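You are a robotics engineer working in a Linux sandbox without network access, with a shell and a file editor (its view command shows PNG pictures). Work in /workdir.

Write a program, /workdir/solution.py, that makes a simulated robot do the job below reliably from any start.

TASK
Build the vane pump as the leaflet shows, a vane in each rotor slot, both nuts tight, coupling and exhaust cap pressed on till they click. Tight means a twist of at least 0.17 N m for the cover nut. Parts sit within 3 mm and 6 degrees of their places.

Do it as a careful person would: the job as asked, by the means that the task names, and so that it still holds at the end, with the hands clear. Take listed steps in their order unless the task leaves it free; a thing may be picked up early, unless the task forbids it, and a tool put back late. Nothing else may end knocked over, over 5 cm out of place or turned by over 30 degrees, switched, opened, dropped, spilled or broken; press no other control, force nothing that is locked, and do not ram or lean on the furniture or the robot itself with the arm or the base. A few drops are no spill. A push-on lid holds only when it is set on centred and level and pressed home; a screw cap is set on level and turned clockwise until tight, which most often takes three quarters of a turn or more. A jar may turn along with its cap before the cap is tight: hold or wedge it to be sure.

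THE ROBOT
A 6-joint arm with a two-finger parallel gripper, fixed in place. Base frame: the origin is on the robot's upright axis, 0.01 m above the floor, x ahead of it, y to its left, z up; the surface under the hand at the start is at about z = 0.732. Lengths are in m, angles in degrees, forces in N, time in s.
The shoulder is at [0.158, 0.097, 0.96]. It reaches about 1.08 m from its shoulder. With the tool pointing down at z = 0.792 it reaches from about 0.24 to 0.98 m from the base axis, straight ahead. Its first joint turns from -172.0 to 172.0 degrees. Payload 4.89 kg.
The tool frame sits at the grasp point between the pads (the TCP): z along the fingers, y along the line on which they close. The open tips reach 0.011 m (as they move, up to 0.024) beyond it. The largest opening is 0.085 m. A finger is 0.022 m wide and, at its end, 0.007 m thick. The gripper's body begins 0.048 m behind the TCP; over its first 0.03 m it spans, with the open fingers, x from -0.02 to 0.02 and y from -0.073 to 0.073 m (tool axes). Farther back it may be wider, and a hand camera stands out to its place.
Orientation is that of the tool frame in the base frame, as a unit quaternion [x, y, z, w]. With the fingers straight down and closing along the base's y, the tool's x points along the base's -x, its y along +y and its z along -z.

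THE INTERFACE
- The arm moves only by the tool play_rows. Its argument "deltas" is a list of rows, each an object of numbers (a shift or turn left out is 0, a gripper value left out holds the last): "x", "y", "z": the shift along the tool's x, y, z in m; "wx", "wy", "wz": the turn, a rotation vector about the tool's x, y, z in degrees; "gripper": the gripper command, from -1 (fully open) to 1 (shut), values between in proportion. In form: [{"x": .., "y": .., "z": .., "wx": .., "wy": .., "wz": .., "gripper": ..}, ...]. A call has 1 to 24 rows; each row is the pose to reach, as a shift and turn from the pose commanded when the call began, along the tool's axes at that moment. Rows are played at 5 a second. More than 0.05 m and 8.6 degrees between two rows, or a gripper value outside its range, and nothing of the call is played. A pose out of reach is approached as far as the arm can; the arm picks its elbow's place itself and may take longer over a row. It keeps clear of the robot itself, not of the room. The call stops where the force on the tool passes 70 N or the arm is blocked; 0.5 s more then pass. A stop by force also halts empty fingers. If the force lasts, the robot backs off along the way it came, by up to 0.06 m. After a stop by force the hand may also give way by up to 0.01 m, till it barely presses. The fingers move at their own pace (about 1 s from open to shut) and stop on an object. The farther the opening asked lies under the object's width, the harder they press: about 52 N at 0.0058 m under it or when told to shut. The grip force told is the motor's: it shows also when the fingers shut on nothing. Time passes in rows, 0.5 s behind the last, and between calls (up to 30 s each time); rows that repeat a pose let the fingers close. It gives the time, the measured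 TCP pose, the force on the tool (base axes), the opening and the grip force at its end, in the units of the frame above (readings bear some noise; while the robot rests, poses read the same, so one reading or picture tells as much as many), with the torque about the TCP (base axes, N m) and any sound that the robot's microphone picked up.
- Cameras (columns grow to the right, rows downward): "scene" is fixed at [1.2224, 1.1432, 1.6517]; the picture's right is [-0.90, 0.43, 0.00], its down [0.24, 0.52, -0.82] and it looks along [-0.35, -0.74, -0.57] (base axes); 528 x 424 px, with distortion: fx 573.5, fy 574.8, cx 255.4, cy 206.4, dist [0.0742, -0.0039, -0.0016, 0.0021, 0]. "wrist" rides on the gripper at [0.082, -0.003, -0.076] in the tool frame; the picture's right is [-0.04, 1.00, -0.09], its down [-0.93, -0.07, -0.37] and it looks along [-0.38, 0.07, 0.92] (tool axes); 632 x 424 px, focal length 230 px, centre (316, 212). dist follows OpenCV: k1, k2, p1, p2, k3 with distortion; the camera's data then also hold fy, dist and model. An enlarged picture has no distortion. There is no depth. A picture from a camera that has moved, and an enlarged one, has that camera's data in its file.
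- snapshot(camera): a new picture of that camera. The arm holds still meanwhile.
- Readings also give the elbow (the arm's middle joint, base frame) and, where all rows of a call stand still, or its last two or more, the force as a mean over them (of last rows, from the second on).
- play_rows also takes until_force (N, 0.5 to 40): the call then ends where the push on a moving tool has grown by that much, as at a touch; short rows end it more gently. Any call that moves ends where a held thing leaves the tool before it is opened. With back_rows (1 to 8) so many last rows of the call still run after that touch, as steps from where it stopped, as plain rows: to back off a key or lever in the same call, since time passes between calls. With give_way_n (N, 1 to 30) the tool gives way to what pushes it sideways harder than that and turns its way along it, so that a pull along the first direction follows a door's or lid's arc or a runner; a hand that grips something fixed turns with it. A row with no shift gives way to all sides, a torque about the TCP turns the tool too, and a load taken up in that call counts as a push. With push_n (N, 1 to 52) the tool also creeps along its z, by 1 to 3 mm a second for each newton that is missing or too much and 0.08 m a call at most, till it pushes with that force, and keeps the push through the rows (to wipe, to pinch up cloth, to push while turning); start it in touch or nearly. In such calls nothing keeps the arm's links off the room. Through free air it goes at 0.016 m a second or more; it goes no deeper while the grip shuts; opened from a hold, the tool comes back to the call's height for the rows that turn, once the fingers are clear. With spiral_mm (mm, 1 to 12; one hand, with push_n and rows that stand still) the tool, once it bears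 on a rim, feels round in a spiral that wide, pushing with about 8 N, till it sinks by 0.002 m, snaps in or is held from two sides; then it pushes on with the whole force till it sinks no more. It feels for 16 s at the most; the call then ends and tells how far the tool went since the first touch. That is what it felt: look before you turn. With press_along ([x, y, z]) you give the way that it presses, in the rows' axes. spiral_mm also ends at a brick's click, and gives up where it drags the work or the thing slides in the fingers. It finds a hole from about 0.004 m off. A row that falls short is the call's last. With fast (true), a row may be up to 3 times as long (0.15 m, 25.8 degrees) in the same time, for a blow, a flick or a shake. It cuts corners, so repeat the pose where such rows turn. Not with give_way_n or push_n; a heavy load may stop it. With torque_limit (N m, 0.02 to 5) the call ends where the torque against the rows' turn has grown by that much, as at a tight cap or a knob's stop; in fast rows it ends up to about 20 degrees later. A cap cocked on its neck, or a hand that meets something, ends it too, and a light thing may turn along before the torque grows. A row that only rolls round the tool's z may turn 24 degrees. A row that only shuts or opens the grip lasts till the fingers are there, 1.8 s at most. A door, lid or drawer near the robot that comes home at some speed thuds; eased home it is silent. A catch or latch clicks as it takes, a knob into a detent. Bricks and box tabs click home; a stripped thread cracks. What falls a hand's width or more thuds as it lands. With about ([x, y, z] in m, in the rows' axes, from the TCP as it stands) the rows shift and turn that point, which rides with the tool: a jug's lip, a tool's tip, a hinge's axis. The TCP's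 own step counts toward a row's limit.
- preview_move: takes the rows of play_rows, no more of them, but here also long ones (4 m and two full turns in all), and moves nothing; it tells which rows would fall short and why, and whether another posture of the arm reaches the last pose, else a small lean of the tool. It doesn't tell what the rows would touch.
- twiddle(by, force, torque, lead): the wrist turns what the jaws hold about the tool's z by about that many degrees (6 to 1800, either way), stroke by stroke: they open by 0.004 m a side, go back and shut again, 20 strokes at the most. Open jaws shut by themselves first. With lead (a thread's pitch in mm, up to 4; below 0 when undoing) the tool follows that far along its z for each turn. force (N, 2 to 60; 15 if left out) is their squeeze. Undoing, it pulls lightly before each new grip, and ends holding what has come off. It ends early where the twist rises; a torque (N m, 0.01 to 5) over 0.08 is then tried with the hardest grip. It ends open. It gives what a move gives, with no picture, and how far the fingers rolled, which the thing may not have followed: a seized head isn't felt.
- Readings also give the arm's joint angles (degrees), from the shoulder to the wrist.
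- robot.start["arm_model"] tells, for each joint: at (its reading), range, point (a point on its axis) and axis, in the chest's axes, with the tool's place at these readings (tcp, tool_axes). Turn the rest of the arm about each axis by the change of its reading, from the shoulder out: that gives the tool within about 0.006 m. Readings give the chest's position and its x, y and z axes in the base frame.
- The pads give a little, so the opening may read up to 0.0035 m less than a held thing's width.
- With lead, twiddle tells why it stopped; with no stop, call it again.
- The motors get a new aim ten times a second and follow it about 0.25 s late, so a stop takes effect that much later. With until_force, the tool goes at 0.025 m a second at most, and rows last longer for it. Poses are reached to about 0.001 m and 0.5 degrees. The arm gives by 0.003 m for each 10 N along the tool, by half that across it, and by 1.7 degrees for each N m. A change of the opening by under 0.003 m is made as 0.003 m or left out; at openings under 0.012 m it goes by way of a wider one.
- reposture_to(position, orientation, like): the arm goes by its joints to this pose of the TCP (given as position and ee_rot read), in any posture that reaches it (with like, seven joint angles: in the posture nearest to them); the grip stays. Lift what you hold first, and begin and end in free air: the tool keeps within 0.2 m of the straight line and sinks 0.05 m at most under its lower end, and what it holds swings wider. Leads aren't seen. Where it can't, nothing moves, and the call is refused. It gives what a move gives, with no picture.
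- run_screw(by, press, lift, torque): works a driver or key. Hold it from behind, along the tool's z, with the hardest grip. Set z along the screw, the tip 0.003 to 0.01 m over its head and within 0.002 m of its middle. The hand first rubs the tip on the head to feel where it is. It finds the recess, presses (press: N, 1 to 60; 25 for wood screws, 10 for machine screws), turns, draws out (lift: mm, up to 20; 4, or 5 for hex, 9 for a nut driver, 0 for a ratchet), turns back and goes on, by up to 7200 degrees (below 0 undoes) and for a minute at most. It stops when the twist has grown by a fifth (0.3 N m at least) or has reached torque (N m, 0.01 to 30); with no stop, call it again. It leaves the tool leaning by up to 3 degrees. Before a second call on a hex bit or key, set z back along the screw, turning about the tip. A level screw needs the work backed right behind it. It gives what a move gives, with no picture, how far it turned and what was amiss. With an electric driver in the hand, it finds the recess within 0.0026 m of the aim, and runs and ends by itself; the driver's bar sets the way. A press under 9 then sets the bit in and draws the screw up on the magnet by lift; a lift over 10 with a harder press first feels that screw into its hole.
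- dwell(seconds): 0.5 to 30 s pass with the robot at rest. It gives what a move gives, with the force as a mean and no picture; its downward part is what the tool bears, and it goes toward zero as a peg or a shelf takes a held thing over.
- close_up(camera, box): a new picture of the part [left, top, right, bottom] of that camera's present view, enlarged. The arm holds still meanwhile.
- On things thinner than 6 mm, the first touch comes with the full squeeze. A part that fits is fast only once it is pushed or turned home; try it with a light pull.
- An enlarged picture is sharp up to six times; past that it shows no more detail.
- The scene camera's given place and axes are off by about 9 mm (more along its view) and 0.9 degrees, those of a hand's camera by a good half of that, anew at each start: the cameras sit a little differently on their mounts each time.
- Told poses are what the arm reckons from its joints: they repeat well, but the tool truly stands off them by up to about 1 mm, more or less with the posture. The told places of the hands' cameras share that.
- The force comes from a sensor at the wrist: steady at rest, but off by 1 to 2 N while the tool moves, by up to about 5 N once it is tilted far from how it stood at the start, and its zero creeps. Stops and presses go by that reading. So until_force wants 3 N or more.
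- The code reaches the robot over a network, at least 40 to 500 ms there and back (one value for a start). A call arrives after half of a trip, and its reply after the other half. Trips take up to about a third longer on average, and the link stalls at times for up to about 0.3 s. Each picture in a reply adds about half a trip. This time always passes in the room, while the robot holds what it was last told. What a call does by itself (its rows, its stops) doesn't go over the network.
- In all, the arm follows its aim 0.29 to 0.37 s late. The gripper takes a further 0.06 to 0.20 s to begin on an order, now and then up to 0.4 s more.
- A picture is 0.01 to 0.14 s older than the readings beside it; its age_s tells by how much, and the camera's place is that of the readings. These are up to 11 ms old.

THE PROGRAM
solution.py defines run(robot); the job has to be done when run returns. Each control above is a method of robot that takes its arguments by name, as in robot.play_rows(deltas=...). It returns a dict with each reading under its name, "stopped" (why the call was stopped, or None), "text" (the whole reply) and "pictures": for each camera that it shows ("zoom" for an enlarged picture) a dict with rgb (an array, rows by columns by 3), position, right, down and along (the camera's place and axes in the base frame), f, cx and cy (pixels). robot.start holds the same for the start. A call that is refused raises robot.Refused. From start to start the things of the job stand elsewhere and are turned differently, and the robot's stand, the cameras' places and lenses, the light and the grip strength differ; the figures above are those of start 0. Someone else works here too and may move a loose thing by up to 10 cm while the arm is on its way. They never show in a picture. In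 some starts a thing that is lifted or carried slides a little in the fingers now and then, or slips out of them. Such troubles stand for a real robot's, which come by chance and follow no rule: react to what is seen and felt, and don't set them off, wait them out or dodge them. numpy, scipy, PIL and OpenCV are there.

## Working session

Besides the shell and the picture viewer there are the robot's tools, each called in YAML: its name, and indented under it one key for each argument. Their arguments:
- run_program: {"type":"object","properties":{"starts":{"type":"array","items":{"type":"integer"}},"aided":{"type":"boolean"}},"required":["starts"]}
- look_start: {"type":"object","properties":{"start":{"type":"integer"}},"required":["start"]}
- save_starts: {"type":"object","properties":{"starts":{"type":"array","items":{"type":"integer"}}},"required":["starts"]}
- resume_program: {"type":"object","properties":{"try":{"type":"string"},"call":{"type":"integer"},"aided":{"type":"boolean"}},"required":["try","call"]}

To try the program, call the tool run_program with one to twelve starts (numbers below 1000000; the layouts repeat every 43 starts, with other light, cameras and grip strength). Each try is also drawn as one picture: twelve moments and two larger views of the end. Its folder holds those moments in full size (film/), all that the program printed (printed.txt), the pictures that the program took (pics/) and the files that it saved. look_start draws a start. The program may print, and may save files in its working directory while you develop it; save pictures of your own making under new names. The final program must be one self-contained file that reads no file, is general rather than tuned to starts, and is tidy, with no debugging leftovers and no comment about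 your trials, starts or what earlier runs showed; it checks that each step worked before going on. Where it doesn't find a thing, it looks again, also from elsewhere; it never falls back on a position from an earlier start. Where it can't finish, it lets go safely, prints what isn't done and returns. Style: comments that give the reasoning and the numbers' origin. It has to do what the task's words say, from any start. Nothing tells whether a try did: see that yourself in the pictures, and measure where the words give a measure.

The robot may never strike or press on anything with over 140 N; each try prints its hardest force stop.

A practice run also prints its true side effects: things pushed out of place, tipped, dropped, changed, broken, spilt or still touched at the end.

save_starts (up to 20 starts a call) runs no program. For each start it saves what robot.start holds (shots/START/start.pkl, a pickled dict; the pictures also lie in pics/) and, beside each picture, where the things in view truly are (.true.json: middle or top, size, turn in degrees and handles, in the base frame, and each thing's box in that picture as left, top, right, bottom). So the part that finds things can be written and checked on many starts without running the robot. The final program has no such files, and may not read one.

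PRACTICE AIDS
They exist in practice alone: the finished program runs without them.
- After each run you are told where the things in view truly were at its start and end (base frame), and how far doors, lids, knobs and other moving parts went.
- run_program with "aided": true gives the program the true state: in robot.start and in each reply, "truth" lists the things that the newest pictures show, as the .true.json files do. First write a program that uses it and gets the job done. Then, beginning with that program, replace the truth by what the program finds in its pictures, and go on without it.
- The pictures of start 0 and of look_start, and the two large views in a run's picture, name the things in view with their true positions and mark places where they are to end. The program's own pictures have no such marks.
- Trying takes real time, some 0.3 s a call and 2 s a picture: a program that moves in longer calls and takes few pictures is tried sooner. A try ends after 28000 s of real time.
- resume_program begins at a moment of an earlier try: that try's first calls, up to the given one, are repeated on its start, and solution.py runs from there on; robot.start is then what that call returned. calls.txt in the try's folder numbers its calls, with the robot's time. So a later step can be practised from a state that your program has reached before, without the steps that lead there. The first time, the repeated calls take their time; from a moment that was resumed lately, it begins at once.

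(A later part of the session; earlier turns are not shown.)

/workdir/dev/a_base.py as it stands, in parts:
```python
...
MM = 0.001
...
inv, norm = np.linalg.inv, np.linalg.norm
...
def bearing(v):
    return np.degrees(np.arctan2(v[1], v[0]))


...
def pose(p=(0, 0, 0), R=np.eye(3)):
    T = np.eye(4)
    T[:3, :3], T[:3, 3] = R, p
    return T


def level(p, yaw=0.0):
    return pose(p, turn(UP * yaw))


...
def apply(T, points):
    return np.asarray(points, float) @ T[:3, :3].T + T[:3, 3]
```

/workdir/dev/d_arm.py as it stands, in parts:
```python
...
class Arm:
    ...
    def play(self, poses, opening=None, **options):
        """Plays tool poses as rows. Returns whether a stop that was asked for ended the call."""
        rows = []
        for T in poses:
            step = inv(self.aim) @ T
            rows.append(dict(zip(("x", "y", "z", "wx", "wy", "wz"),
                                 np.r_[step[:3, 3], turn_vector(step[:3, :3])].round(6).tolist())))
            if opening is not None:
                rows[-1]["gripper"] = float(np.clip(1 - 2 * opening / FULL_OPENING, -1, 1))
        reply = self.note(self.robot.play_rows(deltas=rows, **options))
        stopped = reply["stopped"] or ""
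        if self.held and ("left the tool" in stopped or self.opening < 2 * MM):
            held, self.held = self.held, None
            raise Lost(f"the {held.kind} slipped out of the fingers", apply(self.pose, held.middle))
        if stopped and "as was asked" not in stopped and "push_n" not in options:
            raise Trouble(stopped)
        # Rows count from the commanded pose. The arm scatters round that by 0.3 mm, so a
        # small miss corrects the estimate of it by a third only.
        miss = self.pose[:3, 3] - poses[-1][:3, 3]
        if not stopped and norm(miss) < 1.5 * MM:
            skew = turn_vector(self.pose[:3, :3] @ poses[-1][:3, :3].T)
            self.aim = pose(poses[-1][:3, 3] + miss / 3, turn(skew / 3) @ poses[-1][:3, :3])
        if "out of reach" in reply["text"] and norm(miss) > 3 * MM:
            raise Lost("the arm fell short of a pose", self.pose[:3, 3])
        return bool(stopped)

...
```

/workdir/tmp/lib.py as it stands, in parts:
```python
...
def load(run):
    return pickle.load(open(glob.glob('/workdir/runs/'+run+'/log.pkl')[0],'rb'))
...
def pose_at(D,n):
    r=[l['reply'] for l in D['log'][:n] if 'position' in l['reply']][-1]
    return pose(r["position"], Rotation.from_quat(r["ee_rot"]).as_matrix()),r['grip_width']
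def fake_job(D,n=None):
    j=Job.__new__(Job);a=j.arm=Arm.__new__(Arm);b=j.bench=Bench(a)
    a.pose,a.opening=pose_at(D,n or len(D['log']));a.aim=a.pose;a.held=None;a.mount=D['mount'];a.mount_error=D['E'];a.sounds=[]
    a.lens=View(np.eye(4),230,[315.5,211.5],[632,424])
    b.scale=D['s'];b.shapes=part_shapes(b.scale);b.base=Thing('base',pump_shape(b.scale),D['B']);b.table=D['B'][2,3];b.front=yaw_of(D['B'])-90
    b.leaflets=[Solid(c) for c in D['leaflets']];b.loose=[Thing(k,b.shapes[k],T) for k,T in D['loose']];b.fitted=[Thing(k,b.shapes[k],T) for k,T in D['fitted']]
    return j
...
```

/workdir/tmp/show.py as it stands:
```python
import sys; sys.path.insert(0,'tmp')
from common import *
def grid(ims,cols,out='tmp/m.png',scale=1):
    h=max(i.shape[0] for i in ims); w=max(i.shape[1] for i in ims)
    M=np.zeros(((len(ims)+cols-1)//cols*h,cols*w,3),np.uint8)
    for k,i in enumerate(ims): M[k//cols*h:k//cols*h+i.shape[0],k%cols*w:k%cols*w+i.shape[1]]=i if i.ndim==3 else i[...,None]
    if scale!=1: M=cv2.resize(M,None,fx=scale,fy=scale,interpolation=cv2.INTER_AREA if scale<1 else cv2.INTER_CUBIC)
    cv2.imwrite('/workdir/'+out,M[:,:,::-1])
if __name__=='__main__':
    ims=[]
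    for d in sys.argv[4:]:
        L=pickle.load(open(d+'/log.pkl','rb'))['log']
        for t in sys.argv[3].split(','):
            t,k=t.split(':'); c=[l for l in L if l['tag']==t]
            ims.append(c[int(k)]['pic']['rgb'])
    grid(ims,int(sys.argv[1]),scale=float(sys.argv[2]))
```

run_program:
  starts: [3,14,27,38,10,15,16,17,19,21,22,24]
  aided: true

```text
start 3: the program ran to its end; ended at 235 s after 147 calls; force stops 0; side effects: none; picture: runs/029_start3/film.png
truly, at the start (base frame, m): slotted rotor middle [0.487, 0.026, 0.751], turned -142.0 degrees; iron stator middle [0.636, 0.011, 0.751], turned -8.0 degrees; pump cover middle [0.998, 0.33, 0.745], turned -48.0 degrees; pump vane middle [0.728, -0.138, 0.759], turned -157.0 degrees; pump vane middle [0.708, -0.134, 0.759], turned 27.0 degrees; pump vane middle [0.689, -0.165, 0.759], turned 37.0 degrees; pump vane middle [0.661, -0.182, 0.759], turned 20.0 degrees; inlet strainer middle [0.56, -0.164, 0.748], turned 59.0 degrees; cover nut middle [0.759, -0.032, 0.747], turned -149.0 degrees; cover nut middle [0.761, 0.224, 0.747], turned 69.0 degrees; drive coupling middle [0.916, 0.15, 0.749], turned -110.0 degrees; exhaust cap middle [0.628, 0.155, 0.747], turned -158.0 degrees; vane holder middle [0.69, -0.161, 0.745], turned -149.0 degrees
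truly, at the end (base frame, m): slotted rotor middle [0.789, 0.077, 0.792], turned -95.0 degrees; iron stator middle [0.636, 0.011, 0.751], turned -8.0 degrees; pump cover middle [0.998, 0.33, 0.745], turned -48.0 degrees; pump vane middle [0.787, 0.062, 0.792], turned -5.0 degrees; pump vane middle [0.769, -0.025, 0.759], turned 33.0 degrees; pump vane middle [0.774, 0.079, 0.792], turned 84.0 degrees; pump vane middle [0.66, -0.182, 0.759], turned 18.0 degrees; inlet strainer middle [0.56, -0.164, 0.748], turned 59.0 degrees; cover nut middle [0.759, -0.032, 0.747], turned -149.0 degrees; cover nut middle [0.761, 0.224, 0.747], turned 69.0 degrees; drive coupling middle [0.916, 0.15, 0.749], turned -110.0 degrees; exhaust cap middle [0.628, 0.155, 0.747], turned -158.0 degrees
3.5: w4 out 1.2 q0.0 | 6.5: the vane slipped out of the fingers | 3.5: the vane slipped out of the fingers | 6.5: w4 out 1.2 q0.0
Not fitted: rotor, stator, vane, vane, vane, vane, cover, nut, nut, coupling, cap, strainer.
real 213 cpu 13

start 14: the program ran to its end; ended at 151 s after 108 calls; force stops 0; side effects: none; picture: runs/029_start14/film.png
truly, at the start (base frame, m): slotted rotor middle [0.553, -0.125, 0.745], turned 135.0 degrees; iron stator middle [0.896, 0.093, 0.745], turned -109.0 degrees; pump cover middle [1.083, 0.238, 0.74], turned 113.0 degrees; pump vane middle [0.733, -0.196, 0.753], turned 19.0 degrees; pump vane middle [0.712, -0.206, 0.753], turned 23.0 degrees; pump vane middle [0.689, -0.208, 0.753], turned 35.0 degrees; pump vane middle [0.637, -0.232, 0.753], turned 35.0 degrees; inlet strainer middle [0.549, -0.252, 0.743], turned 131.0 degrees; cover nut middle [0.63, -0.288, 0.742], turned -36.0 degrees; cover nut middle [0.617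, -0.18, 0.742], turned -151.0 degrees; drive coupling middle [0.735, -0.12, 0.743], turned -153.0 degrees; exhaust cap middle [0.963, 0.179, 0.742], turned -28.0 degrees; vane holder middle [0.697, -0.214, 0.74], turned -153.0 degrees; leaflet middle [0.792, -0.377, 0.874], turned 39.0 degrees
truly, at the end (base frame, m): slotted rotor middle [0.806, -0.012, 0.784], turned 174.0 degrees; iron stator middle [0.896, 0.093, 0.745], turned -109.0 degrees; pump cover middle [1.083, 0.238, 0.74], turned 113.0 degrees; pump vane middle [0.732, -0.2, 0.746], turned 20.0 degrees; pump vane middle [0.713, -0.206, 0.753], turned 23.0 degrees; pump vane middle [0.68, -0.187, 0.734], turned 128.0 degrees; pump vane middle [0.632, -0.207, 0.734], turned -61.0 degrees; inlet strainer middle [0.549, -0.252, 0.743], turned 131.0 degrees; cover nut middle [0.63, -0.288, 0.742], turned -36.0 degrees; cover nut middle [0.617, -0.18, 0.742], turned -151.0 degrees; drive coupling middle [0.735, -0.12, 0.743], turned -153.0 degrees; exhaust cap middle [0.963, 0.179, 0.742], turned -28.0 degrees
3.5: the fingers did not close on the vane | 6.5: the vane is not where it was seen | 3.5: the vane is not where it was seen | 6.5: the fingers met something on the way down to the vane
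Not fitted: rotor, stator, vane, vane, vane, vane, cover, nut, nut, coupling, cap, strainer.
real 145 cpu 13

start 27: the program ran to its end; ended at 223 s after 164 calls; force stops 0; side effects: none; picture: runs/029_start27/film.png
truly, at the start (base frame, m): slotted rotor middle [0.627, 0.013, 0.764], turned -82.0 degrees; iron stator middle [0.89, 0.287, 0.765], turned 161.0 degrees; pump cover middle [1.084, 0.216, 0.759], turned 84.0 degrees; pump vane middle [0.818, -0.056, 0.772], turned 46.0 degrees; pump vane middle [0.794, -0.068, 0.772], turned 40.0 degrees; pump vane middle [0.78, -0.086, 0.772], turned 46.0 degrees; pump vane middle [0.75, -0.124, 0.772], turned 53.0 degrees; inlet strainer middle [0.959, -0.013, 0.762], turned 104.0 degrees; cover nut middle [0.878, -0.078, 0.76], turned 171.0 degrees; cover nut middle [0.559, 0.021, 0.76], turned -44.0 degrees; drive coupling middle [0.716, -0.056, 0.762], turned 178.0 degrees; exhaust cap middle [0.738, 0.058, 0.761], turned 126.0 degrees
truly, at the end (base frame, m): slotted rotor middle [0.892, 0.11, 0.806], turned -92.0 degrees; iron stator middle [0.89, 0.287, 0.765], turned 161.0 degrees; pump cover middle [1.084, 0.216, 0.759], turned 84.0 degrees; pump vane middle [0.882, 0.054, 0.794], turned -72.0 degrees; pump vane middle [0.878, 0.111, 0.806], turned 87.0 degrees; pump vane middle [0.892, 0.096, 0.806], turned 179.0 degrees; pump vane middle [0.893, 0.124, 0.806], turned -2.0 degrees; inlet strainer middle [0.959, -0.013, 0.762], turned 104.0 degrees; cover nut middle [0.878, -0.078, 0.76], turned 171.0 degrees; cover nut middle [0.559, 0.021, 0.76], turned -44.0 degrees; drive coupling middle [0.716, -0.056, 0.762], turned 178.0 degrees; exhaust cap middle [0.738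, 0.058, 0.761], turned 126.0 degrees
3.5: the vane slipped out of the fingers | 6.5: w4 out 1.3 q0.0 | 3.5: w4 out 1.3 q0.0 | 6.5: w4 out 1.3 q0.0
Not fitted: rotor, stator, vane, vane, vane, vane, cover, nut, nut, coupling, cap, strainer.
real 244 cpu 15

start 38: the program ran to its end; ended at 312 s after 154 calls; force stops 0; side effects: none; picture: runs/029_start38/film.png
truly, at the start (base frame, m): slotted rotor middle [0.684, -0.031, 0.76], turned -164.0 degrees; iron stator middle [1.119, 0.065, 0.76], turned 150.0 degrees; pump cover middle [0.97, 0.157, 0.754], turned -97.0 degrees; pump vane middle [0.645, -0.166, 0.767], turned 16.0 degrees; pump vane middle [0.61, -0.196, 0.767], turned 27.0 degrees; pump vane middle [0.576, -0.211, 0.767], turned 28.0 degrees; pump vane middle [0.56, -0.234, 0.767], turned 29.0 degrees; inlet strainer middle [0.748, -0.206, 0.757], turned 96.0 degrees; cover nut middle [0.571, -0.075, 0.756], turned -35.0 degrees; cover nut middle [0.641, -0.088, 0.756], turned -91.0 degrees; drive coupling middle [0.963, 0.015, 0.758], turned -66.0 degrees; exhaust cap middle [0.727, 0.024, 0.756], turned 28.0 degrees
truly, at the end (base frame, m): slotted rotor middle [0.844, -0.014, 0.8], turned 175.0 degrees; iron stator middle [1.119, 0.065, 0.76], turned 150.0 degrees; pump cover middle [0.97, 0.157, 0.754], turned -97.0 degrees; pump vane middle [0.843, -0.027, 0.8], turned 174.0 degrees; pump vane middle [0.845, 0.001, 0.8], turned -4.0 degrees; pump vane middle [0.76, -0.085, 0.748], turned 152.0 degrees; pump vane middle [0.829, -0.013, 0.8], turned 86.0 degrees; inlet strainer middle [0.748, -0.206, 0.757], turned 96.0 degrees; cover nut middle [0.571, -0.075, 0.756], turned -35.0 degrees; cover nut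 middle [0.641, -0.088, 0.756], turned -91.0 degrees; drive coupling middle [0.963, 0.015, 0.758], turned -66.0 degrees; exhaust cap middle [0.727, 0.024, 0.756], turned 28.0 degrees
3.5: w4 out 1.7 q0.0 | 6.5: the vane slipped out of the fingers | 3.5: w4 out 1.7 q0.0 | 6.5: w4 out 1.7 q0.0
Not fitted: rotor, stator, vane, vane, vane, vane, cover, nut, nut, coupling, cap, strainer.
real 287 cpu 14

start 10: the program ran to its end; ended at 246 s after 169 calls; force stops 0; side effects: none; picture: runs/029_start10/film.png
truly, at the start (base frame, m): slotted rotor middle [0.656, -0.042, 0.747], turned -116.0 degrees; iron stator middle [0.953, 0.279, 0.748], turned -134.0 degrees; pump cover middle [0.777, 0.325, 0.742], turned -45.0 degrees; pump vane middle [0.727, -0.101, 0.755], turned -131.0 degrees; pump vane middle [0.719, -0.116, 0.755], turned 63.0 degrees; pump vane middle [0.686, -0.155, 0.755], turned 57.0 degrees; pump vane middle [0.677, -0.176, 0.755], turned -118.0 degrees; inlet strainer middle [0.848, -0.031, 0.745], turned -167.0 degrees; cover nut middle [0.554, -0.157, 0.744], turned 124.0 degrees; cover nut middle [0.704, 0.273, 0.744], turned -66.0 degrees; drive coupling middle [0.96, 0.435, 0.746], turned 31.0 degrees; exhaust cap middle [0.629, 0.123, 0.744], turned -63.0 degrees
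truly, at the end (base frame, m): slotted rotor middle [0.791, 0.118, 0.787], turned -87.0 degrees; iron stator middle [0.953, 0.279, 0.748], turned -134.0 degrees; pump cover middle [0.777, 0.325, 0.742], turned -45.0 degrees; pump vane middle [0.778, 0.117, 0.787], turned -87.0 degrees; pump vane middle [0.824, 0.122, 0.775], turned 133.0 degrees; pump vane middle [0.792, 0.086, 0.779], turned -177.0 degrees; pump vane middle [0.79, 0.13, 0.787], turned -177.0 degrees; inlet strainer middle [0.848, -0.031, 0.745], turned -167.0 degrees; cover nut middle [0.554, -0.157, 0.744], turned 124.0 degrees; cover nut middle [0.704, 0.273, 0.744], turned -66.0 degrees; drive coupling middle [0.96, 0.435, 0.746], turned 31.0 degrees; exhaust cap middle [0.629, 0.123, 0.744], turned -63.0 degrees
3.5: the vane slipped out of the fingers | 6.5: w4 out 2.1 q0.0 | 3.5: w4 out 2.1 q0.0 | 6.5: w4 out 8.0 q0.4
Not fitted: rotor, stator, vane, vane, vane, vane, cover, nut, nut, coupling, cap, strainer.
real 234 cpu 16

start 15: the program ran to its end; ended at 237 s after 166 calls; force stops 0; side effects: none; picture: runs/029_start15/film.png
truly, at the start (base frame, m): slotted rotor middle [0.912, 0.055, 0.749], turned -1.0 degrees; iron stator middle [0.798, 0.308, 0.749], turned -164.0 degrees; pump cover middle [1.024, 0.336, 0.743], turned 97.0 degrees; pump vane middle [0.714, -0.063, 0.756], turned 49.0 degrees; pump vane middle [0.715, -0.089, 0.756], turned 32.0 degrees; pump vane middle [0.687, -0.103, 0.756], turned 42.0 degrees; pump vane middle [0.64, -0.137, 0.756], turned 52.0 degrees; inlet strainer middle [0.756, 0.217, 0.746], turned -124.0 degrees; cover nut middle [0.756, 0.012, 0.745], turned 173.0 degrees; cover nut middle [0.686, 0.175, 0.745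], turned 26.0 degrees; drive coupling middle [0.524, -0.018, 0.747], turned 150.0 degrees; exhaust cap middle [0.75, 0.051, 0.745], turned 131.0 degrees
truly, at the end (base frame, m): slotted rotor middle [0.819, 0.155, 0.789], turned 92.0 degrees; iron stator middle [0.798, 0.308, 0.749], turned -164.0 degrees; pump cover middle [1.024, 0.336, 0.743], turned 97.0 degrees; pump vane middle [0.82, 0.142, 0.789], turned 180.0 degrees; pump vane middle [0.797, -0.019, 0.741], turned 133.0 degrees; pump vane middle [0.819, 0.169, 0.789], turned 2.0 degrees; pump vane middle [0.806, 0.155, 0.789], turned 91.0 degrees; inlet strainer middle [0.756, 0.217, 0.746], turned -124.0 degrees; cover nut middle [0.756, 0.012, 0.745], turned 173.0 degrees; cover nut middle [0.686, 0.175, 0.745], turned 26.0 degrees; drive coupling middle [0.524, -0.018, 0.747], turned 150.0 degrees; exhaust cap middle [0.75, 0.051, 0.745], turned 131.0 degrees
3.5: w4 out 1.6 q0.0 | 6.5: w4 out 0.2 q0.7 | 3.5: the fingers did not close on the vane | 6.5: w4 out 1.6 q0.0
Not fitted: rotor, stator, vane, vane, vane, vane, cover, nut, nut, coupling, cap, strainer.
real 242 cpu 15

start 16: the program ran to its end; ended at 276 s after 152 calls; force stops 0; side effects: none; picture: runs/029_start16/film.png
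truly, at the start (base frame, m): slotted rotor middle [0.694, 0.086, 0.748], turned -13.0 degrees; iron stator middle [0.885, 0.335, 0.748], turned -132.0 degrees; pump cover middle [0.829, 0.489, 0.742], turned 54.0 degrees; pump vane middle [0.694, -0.01, 0.755], turned 16.0 degrees; pump vane middle [0.627, -0.031, 0.755], turned 27.0 degrees; pump vane middle [0.607, -0.051, 0.755], turned 22.0 degrees; pump vane middle [0.574, -0.064, 0.755], turned 37.0 degrees; inlet strainer middle [0.811, 0.384, 0.745], turned 69.0 degrees; cover nut middle [0.502, 0.23, 0.744], turned 140.0 degrees; cover nut middle [0.594, 0.295, 0.744], turned -61.0 degrees; drive coupling middle [0.68, 0.385, 0.746], turned 47.0 degrees; exhaust cap middle [0.561, 0.059, 0.744], turned -166.0 degrees; leaflet middle [0.775, -0.134, 0.865], turned 48.0 degrees; vane holder middle [0.635, -0.042, 0.742], turned -154.0 degrees
truly, at the end (base frame, m): slotted rotor middle [0.73, 0.23, 0.789], turned 3.0 degrees; iron stator middle [0.885, 0.335, 0.748], turned -132.0 degrees; pump cover middle [0.829, 0.489, 0.742], turned 54.0 degrees; pump vane middle [0.727, 0.263, 0.781], turned 6.0 degrees; pump vane middle [0.607, -0.051, 0.755], turned 22.0 degrees; inlet strainer middle [0.811, 0.384, 0.745], turned 69.0 degrees; cover nut middle [0.502, 0.23, 0.744], turned 140.0 degrees; cover nut middle [0.594, 0.295, 0.744], turned -61.0 degrees; drive coupling middle [0.68, 0.385, 0.746], turned 47.0 degrees; exhaust cap middle [0.561, 0.059, 0.744], turned -166.0 degrees
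3.5: w4 out 1.1 q0.0 | 6.5: w4 out 1.1 q0.0 | 3.5: w4 out 1.1 q0.0 | 6.5: the vane is not where it was seen
Not fitted: rotor, stator, vane, vane, vane, vane, cover, nut, nut, coupling, cap, strainer.
real 258 cpu 14

start 17: the program ran to its end; ended at 285 s after 175 calls; force stops 0; side effects: none; picture: runs/029_start17/film.png
truly, at the start (base frame, m): slotted rotor middle [0.83, -0.082, 0.753], turned -8.0 degrees; iron stator middle [0.955, 0.24, 0.753], turned 72.0 degrees; pump cover middle [0.893, 0.123, 0.748], turned -131.0 degrees; pump vane middle [0.614, -0.091, 0.761], turned 66.0 degrees; pump vane middle [0.609, -0.126, 0.761], turned 42.0 degrees; pump vane middle [0.586, -0.15, 0.761], turned 42.0 degrees; pump vane middle [0.564, -0.165, 0.761], turned 51.0 degrees; inlet strainer middle [0.529, -0.2, 0.751], turned -123.0 degrees; cover nut middle [0.564, -0.083, 0.749], turned -139.0 degrees; cover nut middle [0.574, 0.033, 0.749], turned 34.0 degrees; drive coupling middle [0.444, -0.108, 0.751], turned 122.0 degrees; exhaust cap middle [0.755, 0.159, 0.75], turned 61.0 degrees; vane holder middle [0.597, -0.125, 0.748], turned -129.0 degrees
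truly, at the end (base frame, m): slotted rotor middle [0.761, 0.014, 0.794], turned 0.0 degrees; iron stator middle [0.955, 0.24, 0.753], turned 72.0 degrees; pump cover middle [0.893, 0.123, 0.748], turned -131.0 degrees; pump vane middle [0.728, 0.014, 0.786], turned 90.0 degrees; pump vane middle [0.778, 0.014, 0.794], turned -90.0 degrees; pump vane middle [0.761, 0.001, 0.794], turned 180.0 degrees; pump vane middle [0.761, 0.028, 0.794], turned 0.0 degrees; inlet strainer middle [0.529, -0.2, 0.751], turned -123.0 degrees; cover nut middle [0.564, -0.083, 0.749], turned -139.0 degrees; cover nut middle [0.574, 0.033, 0.749], turned 34.0 degrees; drive coupling middle [0.444, -0.108, 0.751], turned 122.0 degrees; exhaust cap middle [0.755, 0.159, 0.75], turned 61.0 degrees; vane holder middle [0.597, -0.125, 0.748], turned -129.0 degrees
3.5: w4 out 9.1 q0.3 | 6.5: w4 out 1.5 q0.0 | 3.5: w4 out 1.5 q0.0 | 6.5: w4 out 1.5 q0.0
Not fitted: rotor, stator, vane, vane, vane, vane, cover, nut, nut, coupling, cap, strainer.
real 256 cpu 16

start 19: the program ran to its end; ended at 265 s after 177 calls; force stops 0; side effects: none; picture: runs/029_start19/film.png
truly, at the start (base frame, m): slotted rotor middle [0.751, 0.236, 0.76], turned -122.0 degrees; iron stator middle [0.876, 0.383, 0.76], turned -74.0 degrees; pump cover middle [0.94, 0.253, 0.755], turned -43.0 degrees; pump vane middle [0.617, -0.075, 0.767], turned -124.0 degrees; pump vane middle [0.601, -0.083, 0.767], turned 58.0 degrees; pump vane middle [0.594, -0.107, 0.767], turned 61.0 degrees; pump vane middle [0.551, -0.145, 0.767], turned 48.0 degrees; inlet strainer middle [0.85, 0.001, 0.758], turned 96.0 degrees; cover nut middle [0.8, -0.068, 0.756], turned -8.0 degrees; cover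 nut middle [0.657, 0.094, 0.756], turned -86.0 degrees; drive coupling middle [0.537, 0.062, 0.758], turned -111.0 degrees; exhaust cap middle [0.786, 0.297, 0.757], turned 132.0 degrees; vane holder middle [0.592, -0.097, 0.755], turned -123.0 degrees
truly, at the end (base frame, m): slotted rotor middle [0.794, 0.127, 0.799], turned -95.0 degrees; iron stator middle [0.876, 0.383, 0.76], turned -74.0 degrees; pump cover middle [0.94, 0.253, 0.755], turned -43.0 degrees; pump vane middle [0.808, 0.126, 0.799], turned -94.0 degrees; pump vane middle [0.793, 0.114, 0.799], turned 176.0 degrees; pump vane middle [0.781, 0.128, 0.799], turned 86.0 degrees; pump vane middle [0.795, 0.14, 0.799], turned -5.0 degrees; inlet strainer middle [0.85, 0.001, 0.758], turned 96.0 degrees; cover nut middle [0.8, -0.068, 0.756], turned -8.0 degrees; cover nut middle [0.657, 0.094, 0.756], turned -86.0 degrees; drive coupling middle [0.537, 0.062, 0.758], turned -111.0 degrees; exhaust cap middle [0.786, 0.297, 0.757], turned 132.0 degrees
3.5: w4 out 1.9 q0.0 | 6.5: w4 out 1.9 q0.0 | 3.5: w4 out 1.9 q0.0 | 6.5: w4 out 1.9 q0.0
Not fitted: rotor, stator, vane, vane, vane, vane, cover, nut, nut, coupling, cap, strainer.
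real 266 cpu 16

start 21: the program ran to its end; ended at 291 s after 185 calls; force stops 0; side effects: none; picture: runs/029_start21/film.png
truly, at the start (base frame, m): slotted rotor middle [0.642, -0.198, 0.759], turned -118.0 degrees; iron stator middle [0.742, 0.164, 0.76], turned -40.0 degrees; pump cover middle [0.956, 0.22, 0.754], turned 123.0 degrees; pump vane middle [0.843, -0.117, 0.767], turned 43.0 degrees; pump vane middle [0.812, -0.137, 0.767], turned 45.0 degrees; pump vane middle [0.801, -0.17, 0.767], turned 48.0 degrees; pump vane middle [0.783, -0.179, 0.767], turned 50.0 degrees; inlet strainer middle [0.672, -0.053, 0.757], turned 85.0 degrees; cover nut middle [0.728, 0.028, 0.756], turned -67.0 degrees; cover nut middle [0.648, -0.122, 0.756], turned 53.0 degrees; drive coupling middle [0.563, -0.214, 0.758], turned -108.0 degrees; exhaust cap middle [0.675, 0.096, 0.756], turned -128.0 degrees
truly, at the end (base frame, m): slotted rotor middle [0.855, 0.073, 0.8], turned -89.0 degrees; iron stator middle [0.742, 0.164, 0.76], turned -40.0 degrees; pump cover middle [0.956, 0.22, 0.754], turned 123.0 degrees; pump vane middle [0.869, 0.073, 0.8], turned 89.0 degrees; pump vane middle [0.855, 0.059, 0.8], turned -180.0 degrees; pump vane middle [0.841, 0.072, 0.8], turned 91.0 degrees; pump vane middle [0.855, 0.086, 0.8], turned 1.0 degrees; inlet strainer middle [0.672, -0.053, 0.757], turned 85.0 degrees; cover nut middle [0.728, 0.028, 0.756], turned -67.0 degrees; cover nut middle [0.648, -0.122, 0.756], turned 53.0 degrees; drive coupling middle [0.563, -0.214, 0.758], turned -108.0 degrees; exhaust cap middle [0.675, 0.096, 0.756], turned -128.0 degrees
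the rotor is not where it was seen; looking again
3.5: w4 out 1.6 q0.0 | 6.5: w4 out 1.6 q0.0 | 3.5: w4 out 0.0 q0.5 | 6.5: w4 out 1.6 q0.0
Not fitted: rotor, stator, vane, vane, vane, vane, cover, nut, nut, coupling, cap, strainer.
real 294 cpu 16

start 22: the program ran to its end; ended at 253 s after 157 calls; force stops 0; side effects: none; picture: runs/029_start22/film.png
truly, at the start (base frame, m): slotted rotor middle [0.811, -0.128, 0.75], turned 32.0 degrees; iron stator middle [0.768, 0.123, 0.75], turned 70.0 degrees; pump cover middle [1.029, 0.259, 0.745], turned 127.0 degrees; pump vane middle [0.645, -0.114, 0.757], turned 44.0 degrees; pump vane middle [0.628, -0.122, 0.757], turned 56.0 degrees; pump vane middle [0.602, -0.143, 0.757], turned -140.0 degrees; pump vane middle [0.572, -0.204, 0.757], turned 38.0 degrees; inlet strainer middle [0.666, -0.26, 0.748], turned -89.0 degrees; cover nut middle [0.944, 0.135, 0.746], turned 21.0 degrees; cover nut middle [0.715, -0.073, 0.746], turned 160.0 degrees; drive coupling middle [0.565, -0.302, 0.748], turned 58.0 degrees; exhaust cap middle [0.548, -0.007, 0.747], turned -105.0 degrees; leaflet middle [0.784, -0.354, 0.871], turned 42.0 degrees; vane holder middle [0.608, -0.15, 0.745], turned -136.0 degrees
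truly, at the end (base frame, m): slotted rotor middle [0.777, 0.012, 0.789], turned 88.0 degrees; iron stator middle [0.768, 0.123, 0.75], turned 70.0 degrees; pump cover middle [1.029, 0.259, 0.745], turned 127.0 degrees; pump vane middle [0.778, 0.027, 0.789], turned -1.0 degrees; pump vane middle [0.764, 0.013, 0.789], turned 88.0 degrees; pump vane middle [0.777, -0.001, 0.789], turned -2.0 degrees; inlet strainer middle [0.666, -0.26, 0.748], turned -89.0 degrees; cover nut middle [0.944, 0.135, 0.746], turned 21.0 degrees; cover nut middle [0.715, -0.073, 0.746], turned 160.0 degrees; drive coupling middle [0.565, -0.302, 0.748], turned 58.0 degrees; exhaust cap middle [0.548, -0.007, 0.747], turned -105.0 degrees; vane holder middle [0.608, -0.15, 0.745], turned -136.0 degrees
3.5: w4 out 1.9 q0.0 | 6.5: the vane slipped out of the fingers | 3.5: w4 out 1.9 q0.0 | 6.5: w4 out 1.9 q0.0
Not fitted: rotor, stator, vane, vane, vane, vane, cover, nut, nut, coupling, cap, strainer.
real 223 cpu 14

start 24: the program ran to its end; ended at 238 s after 171 calls; force stops 0; side effects: none; picture: runs/029_start24/film.png
truly, at the start (base frame, m): slotted rotor middle [0.849, -0.023, 0.764], turned -121.0 degrees; iron stator middle [0.718, -0.03, 0.765], turned -74.0 degrees; pump cover middle [0.984, 0.45, 0.759], turned 174.0 degrees; pump vane middle [0.676, 0.202, 0.772], turned -125.0 degrees; pump vane middle [0.685, 0.224, 0.772], turned 65.0 degrees; pump vane middle [0.7, 0.258, 0.772], turned -123.0 degrees; pump vane middle [0.74, 0.271, 0.772], turned 52.0 degrees; inlet strainer middle [0.803, 0.08, 0.762], turned -133.0 degrees; cover nut middle [0.835, 0.254, 0.761], turned -143.0 degrees; cover nut middle [0.59, -0.016, 0.761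], turned 58.0 degrees; drive coupling middle [0.659, 0.091, 0.763], turned 105.0 degrees; exhaust cap middle [0.589, 0.06, 0.761], turned -57.0 degrees
truly, at the end (base frame, m): slotted rotor middle [0.843, 0.172, 0.806], turned -89.0 degrees; iron stator middle [0.718, -0.03, 0.765], turned -74.0 degrees; pump cover middle [0.984, 0.45, 0.759], turned 174.0 degrees; pump vane middle [0.829, 0.172, 0.806], turned -88.0 degrees; pump vane middle [0.843, 0.205, 0.798], turned 1.0 degrees; pump vane middle [0.844, 0.158, 0.806], turned 2.0 degrees; pump vane middle [0.879, 0.172, 0.798], turned 90.0 degrees; inlet strainer middle [0.803, 0.08, 0.762], turned -133.0 degrees; cover nut middle [0.835, 0.254, 0.761], turned -143.0 degrees; cover nut middle [0.59, -0.016, 0.761], turned 58.0 degrees; drive coupling middle [0.659, 0.091, 0.763], turned 105.0 degrees; exhaust cap middle [0.589, 0.06, 0.761], turned -57.0 degrees; vane holder middle [0.707, 0.246, 0.759], turned 55.0 degrees
3.5: w4 out 1.1 q0.0 | 6.5: w4 out 1.1 q0.0 | 3.5: w4 out 1.1 q0.0 | 6.5: w4 out 1.1 q0.0
Not fitted: rotor, stator, vane, vane, vane, vane, cover, nut, nut, coupling, cap, strainer.
real 259 cpu 15
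```

```bash
cd /workdir && cat tmp/lib.py tmp/t_v2.py tmp/pics.py; for s in 3 14 10 24; do echo == $s; grep -v -E "admit|reject" runs/029_start$s/events.txt | cut -c1-190 | tail -n +9; done
```

```text
import sys,glob,pickle,time; sys.path[:0]=['/workdir/tmp']
exec(''.join(open(f).read() for f in sorted(glob.glob('/workdir/dev/[a-f]_*.py'))))
from show import grid
def draw(view,items,im=None,r=1):
    im=np.clip(view.image,0,255).astype(np.uint8).copy() if im is None else im
    for P,c in items:
        for p in view.project(P):
            if r: cv2.circle(im,tuple(np.clip(np.round(p),-9999,9999).astype(int).tolist()),r,c,-1)
            elif 0<=p[0]<im.shape[1]-1 and 0<=p[1]<im.shape[0]-1: im[int(round(p[1])),int(round(p[0]))]=c
    return im
def truths(D):
    th={(t['name'],tuple(t['centre'])):t for l in D['log'] for t in l['truth']}
    names={'slotted rotor':'rotor','iron stator':'stator','pump cover':'cover','pump vane':'vane','inlet strainer':'strainer','cover nut':'nut','drive coupling':'coupling','exhaust cap':'cap','vane holder':'holder','leaflet':'leaflet'}
    return [dict(t,kind=names[t['name']]) for t in th.values() if t['name'] in names]
np.set_printoptions(suppress=True,precision=2,linewidth=200)
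def load(run):
    return pickle.load(open(glob.glob('/workdir/runs/'+run+'/log.pkl')[0],'rb'))
def view_of(D,n):
    p=list(D['log'][n-1]['reply']['pictures'].values())[0]
    return View.of(dict(p,rgb=cv2.imdecode(p['rgb'],1)),D['E'])
def pose_at(D,n):
    r=[l['reply'] for l in D['log'][:n] if 'position' in l['reply']][-1]
    return pose(r["position"], Rotation.from_quat(r["ee_rot"]).as_matrix()),r['grip_width']
def fake_job(D,n=None):
    j=Job.__new__(Job);a=j.arm=Arm.__new__(Arm);b=j.bench=Bench(a)
    a.pose,a.opening=pose_at(D,n or len(D['log']));a.aim=a.pose;a.held=None;a.mount=D['mount'];a.mount_error=D['E'];a.sounds=[]
    a.lens=View(np.eye(4),230,[315.5,211.5],[632,424])
    b.scale=D['s'];b.shapes=part_shapes(b.scale);b.base=Thing('base',pump_shape(b.scale),D['B']);b.table=D['B'][2,3];b.front=yaw_of(D['B'])-90
    b.leaflets=[Solid(c) for c in D['leaflets']];b.loose=[Thing(k,b.shapes[k],T) for k,T in D['loose']];b.fitted=[Thing(k,b.shapes[k],T) for k,T in D['fitted']]
    return j
def view_of(D,n,pal=True):
    p=list(D['log'][n-1]['reply']['pictures'].values())[0];T,w=pose_at(D,n)
    if pal and 'P' not in D: D['P']=Palette([view_of(D,i,False) for i,l in enumerate(D['log'],1) if l['call']=='close_up' and l['tag']=='find_pump'][1:],D['B'])
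    return View.of(dict(p,rgb=cv2.imdecode(p['rgb'],1)),D['E'],[s.at(T) for s in Hand.at(w).solids],D.get('P'))
from lib import *
import re
for run in sorted(sum([glob.glob('runs/'+a) for a in sys.argv[1:]],[])):
    D=load(run[5:]);j=fake_job(D);b=j.bench
    if len(b.fitted)<3: continue
    b.fitted=b.fitted[:2];rotor=b.fitted[0];out=[];ok=False
    for l in open(run+'/events.txt'):
        w=l.split()
        if w[1:3]==['picked','vane']: wd=float(w[w.index('w')+1]);H=l[l.index('H ')+2:].strip();ok=True
        if w[1]=='picked' and w[2]=='cover': break
        if w[1]=='lower' and ok: nl=int(w[0]);T,_=pose_at(D,nl);F=D['log'][nl-1]['reply']['contact_force'];dz=re.findall(r'\[(.*?)\]',l)[0].split()[2]
        if w[1] in('seen','unseen') and w[2]=='vane':
            v=view_of(D,int(w[0]));R,sh=fit([v],rotor.shape,rotor.pose,(2,2,0,0,0,3),2*MM,b.blockers(rotor.middle,rotor))
            q=apply(inv(R),T[:3,3]);ang=round(bearing(q)/90)*90
            r=np.arange(6,28,0.1);P=apply(R@level((0,0,0),ang),np.c_[r,0*r,0*r+27]*MM*b.scale);br=v.palette(v.colour_at(P))['brown']>0.5
            wide=(R[:3,:3]@toward(ang))@b.base.pose[:3,1]<0
            out.append(f"{'W' if wide else 'n'} w{wd:.0f} x{float(H.strip('[]').split()[0]):.0f} dz{dz} F{np.dot(F,R[:3,:3]@toward(ang)):.1f} out {r[br].max()-19.2 if br.any() else 99:.1f}")
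    print(run[5:],' | '.join(out))
from lib import *
import fnmatch
# pics.py cols scale run pattern...   (call numbers as in events.txt)
L=pickle.load(open('runs/'+sys.argv[3]+'/log.pkl','rb'))['log'];ims=[]
for i,l in enumerate(L,1):
    if l['call'] in('close_up','snapshot') and any(fnmatch.fnmatch(l['tag'],p) or p==str(i) or '-' in p and int(p.split('-')[0])<=i<=int(p.split('-')[1]) for p in sys.argv[4:]):
        im=cv2.imdecode(list(l['reply']['pictures'].values())[0]['rgb'],1);cv2.putText(im,f"{i} {l['tag']}",(4,22),0,0.8,(255,0,255),2);ims.append(im)
grid(ims,int(sys.argv[1]),scale=float(sys.argv[2]))
== 3
85 picked vane cost 4.81 lean 0 direct True w 3.90 H [-3.6 -0.  34.1]
88   hold [0. 0. 0.] [0. 0. 0.] err[ 1.3  0.5 -2.1] yaw-0 tilt1/1
92   lower [ 0.  -0.3  4.7] 4.50 6.00 sight 0.80 [-0.1  0. ]
100 measure vane 0.46 [-2.5  1.   0. ] err[0.1 0.  0.6] yaw1 tilt0/0
108    ! pick ['stopped in row 5: the held thing left the tool; the commanded pose is now the measured one']
108 RAISE pick the vane slipped out of the fingers
112 measure vane 0.52 [-2.2  0.7  0. ] err[ 0.5 -0.1  0.6] yaw-3 tilt0/0
117 picked vane cost 4.42 lean 0 direct True w 3.90 H [-3.6  0.  34.2]
119    ! travel ['heard: thud', 'stopped in row 7: the held thing left the tool; the commanded pose is now the measured one']
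119 RAISE travel the vane slipped out of the fingers
123 measure vane 0.64 [ 0.1 -0.5  0. ] err[ 0.5 -0.2  0.6] yaw1 tilt0/0
131 picked vane cost 2.50 lean 0 direct True w 3.90 H [-4.4 -0.  31.6]
134   hold [0. 0. 0.] [0. 0. 0.] err[0.2 1.8 0.7] yaw-0 tilt0/0
141   lower [-0.  -0.3  6.9] 7.00 8.50 sight 0.78 [-0.2  0.1]
== 14
89 RAISE pick the fingers did not close on the vane
93 RAISE measure the vane is not where it was seen
97 RAISE measure the vane is not where it was seen
101 measure vane 0.27 [-7.4 -1.9 -8.5] err[-6.7  1.3 -1.6] yaw89 tilt0/66
106 RAISE pick the fingers met something on the way down to the vane
== 10
84 picked vane cost 5.20 lean 0 direct True w 3.60 H [ 4.  -0.  33.9]
87   hold [0. 0. 0.] [0. 0. 0.] err[0.7 0.8 0.6] yaw0 tilt0/4
95    ! lower ['the tool went since the first touch: [-0.0018, -0.0029, -0.005]', 'stopped in row 4: the held thing left the tool; the commanded pose is now the measured one']
95 RAISE lower the vane slipped out of the fingers
101 measure vane 0.66 [ 0.  -0.1 -0. ] err[ 0.3 -0.2  0.5] yaw2 tilt0/0
109 picked vane cost 2.47 lean 0 direct True w 3.60 H [-4.3 -0.  30.3]
112   hold [0. 0. 0.] [0. 0. 0.] err[ 0.2 -0.5  0.6] yaw-0 tilt0/1
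116   lower [0.2 0.1 8. ] 8.00 9.50 sight 0.81 [ 0.1 -0.3]
124 measure vane 0.67 [ 0. -1. -0.] err[1.2 0.1 0.5] yaw-1 tilt0/0
132 picked vane cost 3.63 lean 0 direct True w 3.60 H [-3.7  0.1 34.3]
135   hold [0. 0. 0.] [0. 0. 0.] err[0.5 0.6 0. ] yaw0 tilt0/1
142   lower [0.3 0.1 3.7] 4.00 5.50 sight 0.84 [ 0.1 -0.2]
150 measure vane 0.73 [-0.7  0.3  0. ] err[1.  0.1 0.5] yaw2 tilt0/0
155 picked vane cost 2.23 lean 0 direct True w 3.60 H [-3.9  0.  30.7]
158   hold [0. 0. 0.] [0. 0. 0.] err[ 1.  -0.2  0.4] yaw0 tilt0/0
163   lower [0.  0.4 7. ] 7.50 9.00 sight 0.83 [-0.1 -0.2]
== 24
91 picked vane cost 4.83 lean 0 direct True w 4.00 H [-4.1 -0.  34.7]
94   hold [0. 0. 0.] [0. 0. 0.] err[-0.3  0.3 -0.7] yaw-0 tilt0/1
98   lower [ 0.2 -0.1  4.3] 4.00 5.50 sight 0.86 [-0.4  0.1]
106 measure vane 0.63 [0.1 1.5 0. ] err[-0.5  1.  -0.4] yaw2 tilt0/0
114 picked vane cost 2.49 lean 0 direct True w 4.00 H [-4.4 -0.  31.6]
117   hold [0. 0. 0.] [0. 0. 0.] err[-0.6  0.6 -1. ] yaw-0 tilt0/0
121   lower [0.5 0.1 7.5] 7.00 8.50 sight 0.87 [-0.3 -0.1]
129 measure vane 0.43 [ 0.8 -0.3  0. ] err[ 0.3  0.7 -0.4] yaw2 tilt0/0
134 picked vane cost 4.82 lean 0 direct True w 4.00 H [-4.   0.  34.8]
137   hold [0. 0. 0.] [0. 0. 0.] err[ 0.2  0.1 -1.1] yaw0 tilt0/0
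144   lower [ 0.3 -0.   3.7] 4.00 5.50 sight 0.92 [ 0.3 -0.1]
152 measure vane 0.62 [-0.1  1.   0. ] err[-0.8  1.  -0.4] yaw1 tilt0/0
157 picked vane cost 2.50 lean 0 direct True w 4.00 H [ 3.8 -0.  30.8]
160   hold [0. 0. 0.] [0. 0. 0.] err[-0.4  0.4 -1. ] yaw-0 tilt0/1
165   lower [0.2 0.1 7.9] 8.00 9.50 sight 0.91 [ 0.1 -0.1]
```

```bash
cd /workdir && cat > tmp/t_v3.py <<'EOF'
from lib import *
import re
for run in sorted(sum([glob.glob('runs/'+a) for a in sys.argv[1:]],[])):
    D=load(run[5:]);j=fake_job(D);b=j.bench;L=D['log']
    rotor=b.fitted[0];print('==',run)
    for l in open(run+'/events.txt'):
        w=l.split()
        if w[1]=='picked': kind=w[2];H=l[l.index('H ')+2:].strip();wd=w[w.index('w')+1]
        if w[1]=='lower' and kind=='vane':
            n=int(w[0]);T,_=pose_at(D,n)
            q=apply(inv(rotor.pose),T[:3,3]);ang=round(bearing(q)/90)*90;F=rotor.pose@level((0,0,0),ang)
            k=n
            while L[k-1]['call']=='play_rows' : k-=1
            print(' vane',n,'w',wd,H,'toolx.r %.0f'%(T[:3,0]@F[:3,0]))
            for i in range(k,n+7):
                r=L[i-1]['reply']
                vs=[t for t in r.get('truth') or [] if t['name']=='pump vane']
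                t=min(vs,key=lambda t:norm(t['centre']-apply(F,[0.0145,0,0.025]))) if vs else None
                if i>n-2 or i==k: print('   ',i,L[i-1]['call'],'tcp',apply(inv(F),r['position'])/MM if 'position' in r else '', 'F',np.array(r.get('contact_force',[0,0,0]))@F[:3,:3],'w',r.get('grip_width'),'| vane',t and (apply(inv(F),t['centre'])/MM,t['tilt']))
EOF
python tmp/t_v3.py 029_start24 029_start17 | cut -c1-170
```

```text
== runs/029_start17
 vane 99 w 3.90 [-4.  -0.  34.3] toolx.r 1
    97 close_up tcp  F [0. 0. 0.] w None | vane (array([13.05, -0.09, 53.64]), 1)
    98 play_rows tcp [18.05  0.12 82.94] F [ 0.  -0.4  0.4] w 0.0039 | vane (array([14.05, -0.09, 48.64]), 1)
    99 play_rows tcp [18.65  0.02 52.24] F [-0.8 -0.2 -0.4] w 0.0039 | vane (array([14.05, -0.09, 17.64]), 1)
    100 play_rows tcp [18.65 -0.08 52.24] F [-0.4 -0.2  0.1] w 0.008 | vane (array([33.04,  0.97,  5.64]), 90)
    101 play_rows tcp [18.65 -0.08 97.54] F [-0.4 -0.4 -0.6] w 0.008 | vane (array([33.04,  0.97,  5.64]), 90)
    102 play_rows tcp [-68.58  68.84 119.94] F [ 0.2 -0.3  0. ] w 0.008 | vane (array([33.04,  0.97,  5.64]), 90)
    103 close_up tcp  F [0. 0. 0.] w None | vane (array([33.04,  0.97,  5.64]), 90)
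    104 play_rows tcp [144.38 234.14  96.54] F [-0.6 -0.8 -0.2] w 0.008 | vane (array([33.04,  0.97,  5.64]), 90)
    105 close_up tcp  F [0. 0. 0.] w None | vane (array([33.04,  0.97,  5.64]), 90)
 vane 125 w 3.90 [-3.9 -0.  30.7] toolx.r 1
    120 close_up tcp  F [0. 0. 0.] w None | vane (array([13.14,  0.09, 53.64]), 0)
    124 play_rows tcp [17.23  0.6  76.84] F [ 0.5 -0.2  0.3] w 0.0039 | vane (array([12.14,  0.08, 45.64]), 0)
    125 play_rows tcp [17.64  0.3  52.94] F [-0.1 -0.5 -0.5] w 0.0039 | vane (array([13.14,  0.09, 21.64]), 0)
    126 play_rows tcp [17.64  0.3  52.94] F [ 0.2 -0.3 -0.2] w 0.008 | vane (array([13.14,  0.09, 13.64]), 0)
    127 play_rows tcp [17.74  0.   97.94] F [ 0.3 -0.7 -0.6] w 0.008 | vane (array([13.14,  0.09, 13.64]), 0)
    128 play_rows tcp [-68.64 -68.78 119.64] F [ 0.2 -0.3 -0.1] w 0.008 | vane (array([13.14,  0.09, 13.64]), 0)
    129 close_up tcp  F [0. 0. 0.] w None | vane (array([13.14,  0.09, 13.64]), 0)
    130 play_rows tcp [-218.66  120.83   99.54] F [ 0.3 -0.3 -0.2] w 0.008 | vane (array([13.14,  0.09, 13.64]), 0)
    131 close_up tcp  F [0. 0. 0.] w None | vane (array([13.14,  0.09, 13.64]), 0)
 vane 147 w 3.70 [-4.   0.  34.7] toolx.r 1
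    144 close_up tcp  F [0. 0. 0.] w None | vane (array([12.87, -1.  , 52.64]), 1)
    146 play_rows tcp [18.17 -0.49 82.54] F [-0.5  0.3  0.2] w 0.0037 | vane (array([13.87, -1.  , 47.64]), 1)
    147 play_rows tcp [18.57 -0.28 52.44] F [-0.3  0.3  0.1] w 0.0037 | vane (array([13.86, -0.  , 17.64]), 0)
    148 play_rows tcp [18.67 -0.28 52.64] F [-0.3  0.1 -0.3] w 0.008 | vane (array([13.86, -0.  , 13.64]), 0)
    149 play_rows tcp [17.56 -0.19 97.94] F [-0.7  0.2 -0.5] w 0.008 | vane (array([13.86, -0.  , 13.64]), 0)
    150 play_rows tcp [ 68.24  67.88 120.44] F [-0.7 -0.1 -0.1] w 0.008 | vane (array([13.86, -0.  , 13.64]), 0)
    151 close_up tcp  F [0. 0. 0.] w None | vane (array([13.86, -0.  , 13.64]), 0)
    152 play_rows tcp [194.58 -97.61  97.14] F [-0.4  0.9 -0.6] w 0.008 | vane (array([13.86, -0.  , 13.64]), 0)
    153 close_up tcp  F [0. 0. 0.] w None | vane (array([13.86, -0.  , 13.64]), 0)
 vane 169 w 3.90 [-4.3  0.  30.8] toolx.r 1
    167 close_up tcp  F [0. 0. 0.] w None | vane (array([-0.09, 13.14, 13.64]), 0)
    168 play_rows tcp [17.96 -0.41 80.24] F [ 0.1  0.4 -0.3] w 0.0039 | vane (array([-0.09, 13.14, 13.64]), 0)
    169 play_rows tcp [17.96 -0.61 52.44] F [ 0.3  0.3 -0.1] w 0.0039 | vane (array([13.96, -0.82, 21.64]), 0)
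    170 play_rows tcp [17.96 -0.61 52.44] F [0.4 0.1 0. ] w 0.008 | vane (array([16.96, -0.81, 13.64]), 0)
    171 play_rows tcp [18.06 -0.4  96.94] F [-0.2 -0.  -0.7] w 0.008 | vane (array([16.96, -0.81, 13.64]), 0)
    172 play_rows tcp [ 68.08 -68.84 120.54] F [ 0.1  0.8 -0.4] w 0.008 | vane (array([16.96, -0.81, 13.64]), 0)
    173 close_up tcp  F [0. 0. 0.] w None | vane (array([16.96, -0.81, 13.64]), 0)
    174 play_rows tcp [ 68.08 -68.74 209.34] F [ 0.4  0.3 -0.9] w 0.008 | vane (array([16.96, -0.81, 13.64]), 0)
    175 play_rows tcp [-69.88  70.81 320.04] F [ 0.2  0.1 -0.7] w 0.0851 | vane (array([16.96, -0.81, 13.64]), 0)
== runs/029_start24
 vane 98 w 4.00 [-4.1 -0.  34.7] toolx.r 1
    96 close_up tcp  F [0. 0. 0.] w None | vane (array([13.98,  0.31, 55.68]), 1)
    97 play_rows tcp [18.57 -0.14 85.18] F [0.12 0.5  0.3 ] w 0.004 | vane (array([13.98,  0.31, 51.68]), 1)
    98 play_rows tcp [18.47 -0.04 53.18] F [ 0.6  -0.02  0.5 ] w 0.004 | vane (array([13.98,  0.31, 19.68]), 1)
    99 play_rows tcp [18.47 -0.04 53.18] F [ 0.1 -0.   0.3] w 0.0079 | vane (array([13.98,  0.31, 14.68]), 0)
    100 play_rows tcp [18.97  0.05 97.88] F [-0.19  0.21 -0.2 ] w 0.0079 | vane (array([13.98,  0.31, 14.68]), 0)
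    101 play_rows tcp [-66.38  61.73 122.38] F [0.  0.1 0.1] w 0.0079 | vane (array([13.98,  0.31, 14.68]), 0)
    102 close_up tcp  F [0. 0. 0.] w None | vane (array([13.98,  0.31, 14.68]), 0)
    103 play_rows tcp [ 89.64 -33.25  96.78] F [-0.29  0.21  0.3 ] w 0.0079 | vane (array([13.98,  0.31, 14.68]), 0)
    104 close_up tcp  F [0. 0. 0.] w None | vane (array([13.98,  0.31, 14.68]), 0)
 vane 121 w 4.00 [-4.4 -0.  31.6] toolx.r 1
    119 close_up tcp  F [0. 0. 0.] w None | vane (array([  0.31, -13.98,  14.68]), 0)
    120 play_rows tcp [18.67 -0.06 82.48] F [1.   0.07 0.4 ] w 0.004 | vane (array([  0.31, -13.98,  14.68]), 0)
    121 play_rows tcp [18.57  0.14 53.28] F [0.2  0.09 0.9 ] w 0.004 | vane (array([14.79,  0.56, 22.68]), 0)
    122 play_rows tcp [18.57  0.14 53.28] F [ 0.4  -0.11  1.1 ] w 0.0079 | vane (array([14.79,  0.56, 14.68]), 0)
    123 play_rows tcp [18.46 -0.16 97.88] F [ 0.7  -0.02 -0.4 ] w 0.0079 | vane (array([14.79,  0.56, 14.68]), 0)
    124 play_rows tcp [ 61.42  65.89 122.08] F [ 0.1 -0.1  0.2] w 0.0079 | vane (array([14.79,  0.56, 14.68]), 0)
    125 close_up tcp  F [0. 0. 0.] w None | vane (array([14.79,  0.56, 14.68]), 0)
    126 play_rows tcp [-56.59 -81.18 100.68] F [0.41 0.19 0.6 ] w 0.0079 | vane (array([14.79,  0.56, 14.68]), 0)
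    127 close_up tcp  F [0. 0. 0.] w None | vane (array([14.79,  0.56, 14.68]), 0)
 vane 144 w 4.00 [-4.   0.  34.8] toolx.r 1
    139 close_up tcp  F [0. 0. 0.] w None | vane (array([-0.31, 13.98, 14.68]), 0)
    143 play_rows tcp [17.95 -0.12 82.38] F [-0.4  -0.09  0.1 ] w 0.004 | vane (array([-0.31, 13.98, 14.68]), 0)
    144 play_rows tcp [17.83 -0.51 52.68] F [-0.22 -0.69  0.3 ] w 0.004 | vane (array([14.23, -0.5 , 18.68]), 0)
    145 play_rows tcp [17.83 -0.51 52.68] F [-0.33 -0.79  0.2 ] w 0.0079 | vane (array([-0.31, 13.98, 14.68]), 0)
    146 play_rows tcp [17.84 -0.31 98.28] F [-0.  -0.1 -0.1] w 0.0079 | vane (array([-0.31, 13.98, 14.68]), 0)
    147 play_rows tcp [-62.33 -66.46 122.68] F [-0.01 -0.4   0.9 ] w 0.0079 | vane (array([-0.31, 13.98, 14.68]), 0)
    148 close_up tcp  F [0. 0. 0.] w None | vane (array([-0.31, 13.98, 14.68]), 0)
    149 play_rows tcp [41.14 42.66 96.68] F [-0.53 -0.98  0.4 ] w 0.0079 | vane (array([-0.31, 13.98, 14.68]), 0)
    150 close_up tcp  F [0. 0. 0.] w None | vane (array([-0.31, 13.98, 14.68]), 0)
 vane 165 w 4.00 [ 3.8 -0.  30.8] toolx.r -1
    162 close_up tcp  F [0. 0. 0.] w None | vane (array([  0.56, -14.79,  14.68]), 0)
    164 play_rows tcp [18.35 -0.05 80.28] F [ 0.59 -0.22  0.3 ] w 0.004 | vane (array([  0.56, -14.79,  14.68]), 0)
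    165 play_rows tcp [18.45  0.05 52.88] F [ 0.49 -0.32  0.2 ] w 0.004 | vane (array([15.04, -0.24, 22.68]), 1)
    166 play_rows tcp [18.45  0.05 52.98] F [ 0.29 -0.31  0.3 ] w 0.0079 | vane (array([  0.56, -14.79,  14.68]), 0)
    167 play_rows tcp [18.45 -0.05 98.48] F [ 0.  -0.  -0.3] w 0.0079 | vane (array([  0.56, -14.79,  14.68]), 0)
    168 play_rows tcp [ 66.77 -62.14 122.48] F [-0.11 -0.4   0.3 ] w 0.0079 | vane (array([  0.56, -14.79,  14.68]), 0)
    169 close_up tcp  F [0. 0. 0.] w None | vane (array([  0.56, -14.79,  14.68]), 0)
    170 play_rows tcp [ 66.88 -61.85 208.28] F [ 0.08 -0.7  -0.2 ] w 0.0079 | vane (array([  0.56, -14.79,  14.68]), 0)
    171 play_rows tcp [-70.12  70.64 318.48] F [ 0.68 -0.52 -0.4 ] w 0.0851 | vane (array([  0.56, -14.79,  14.68]), 0)
```

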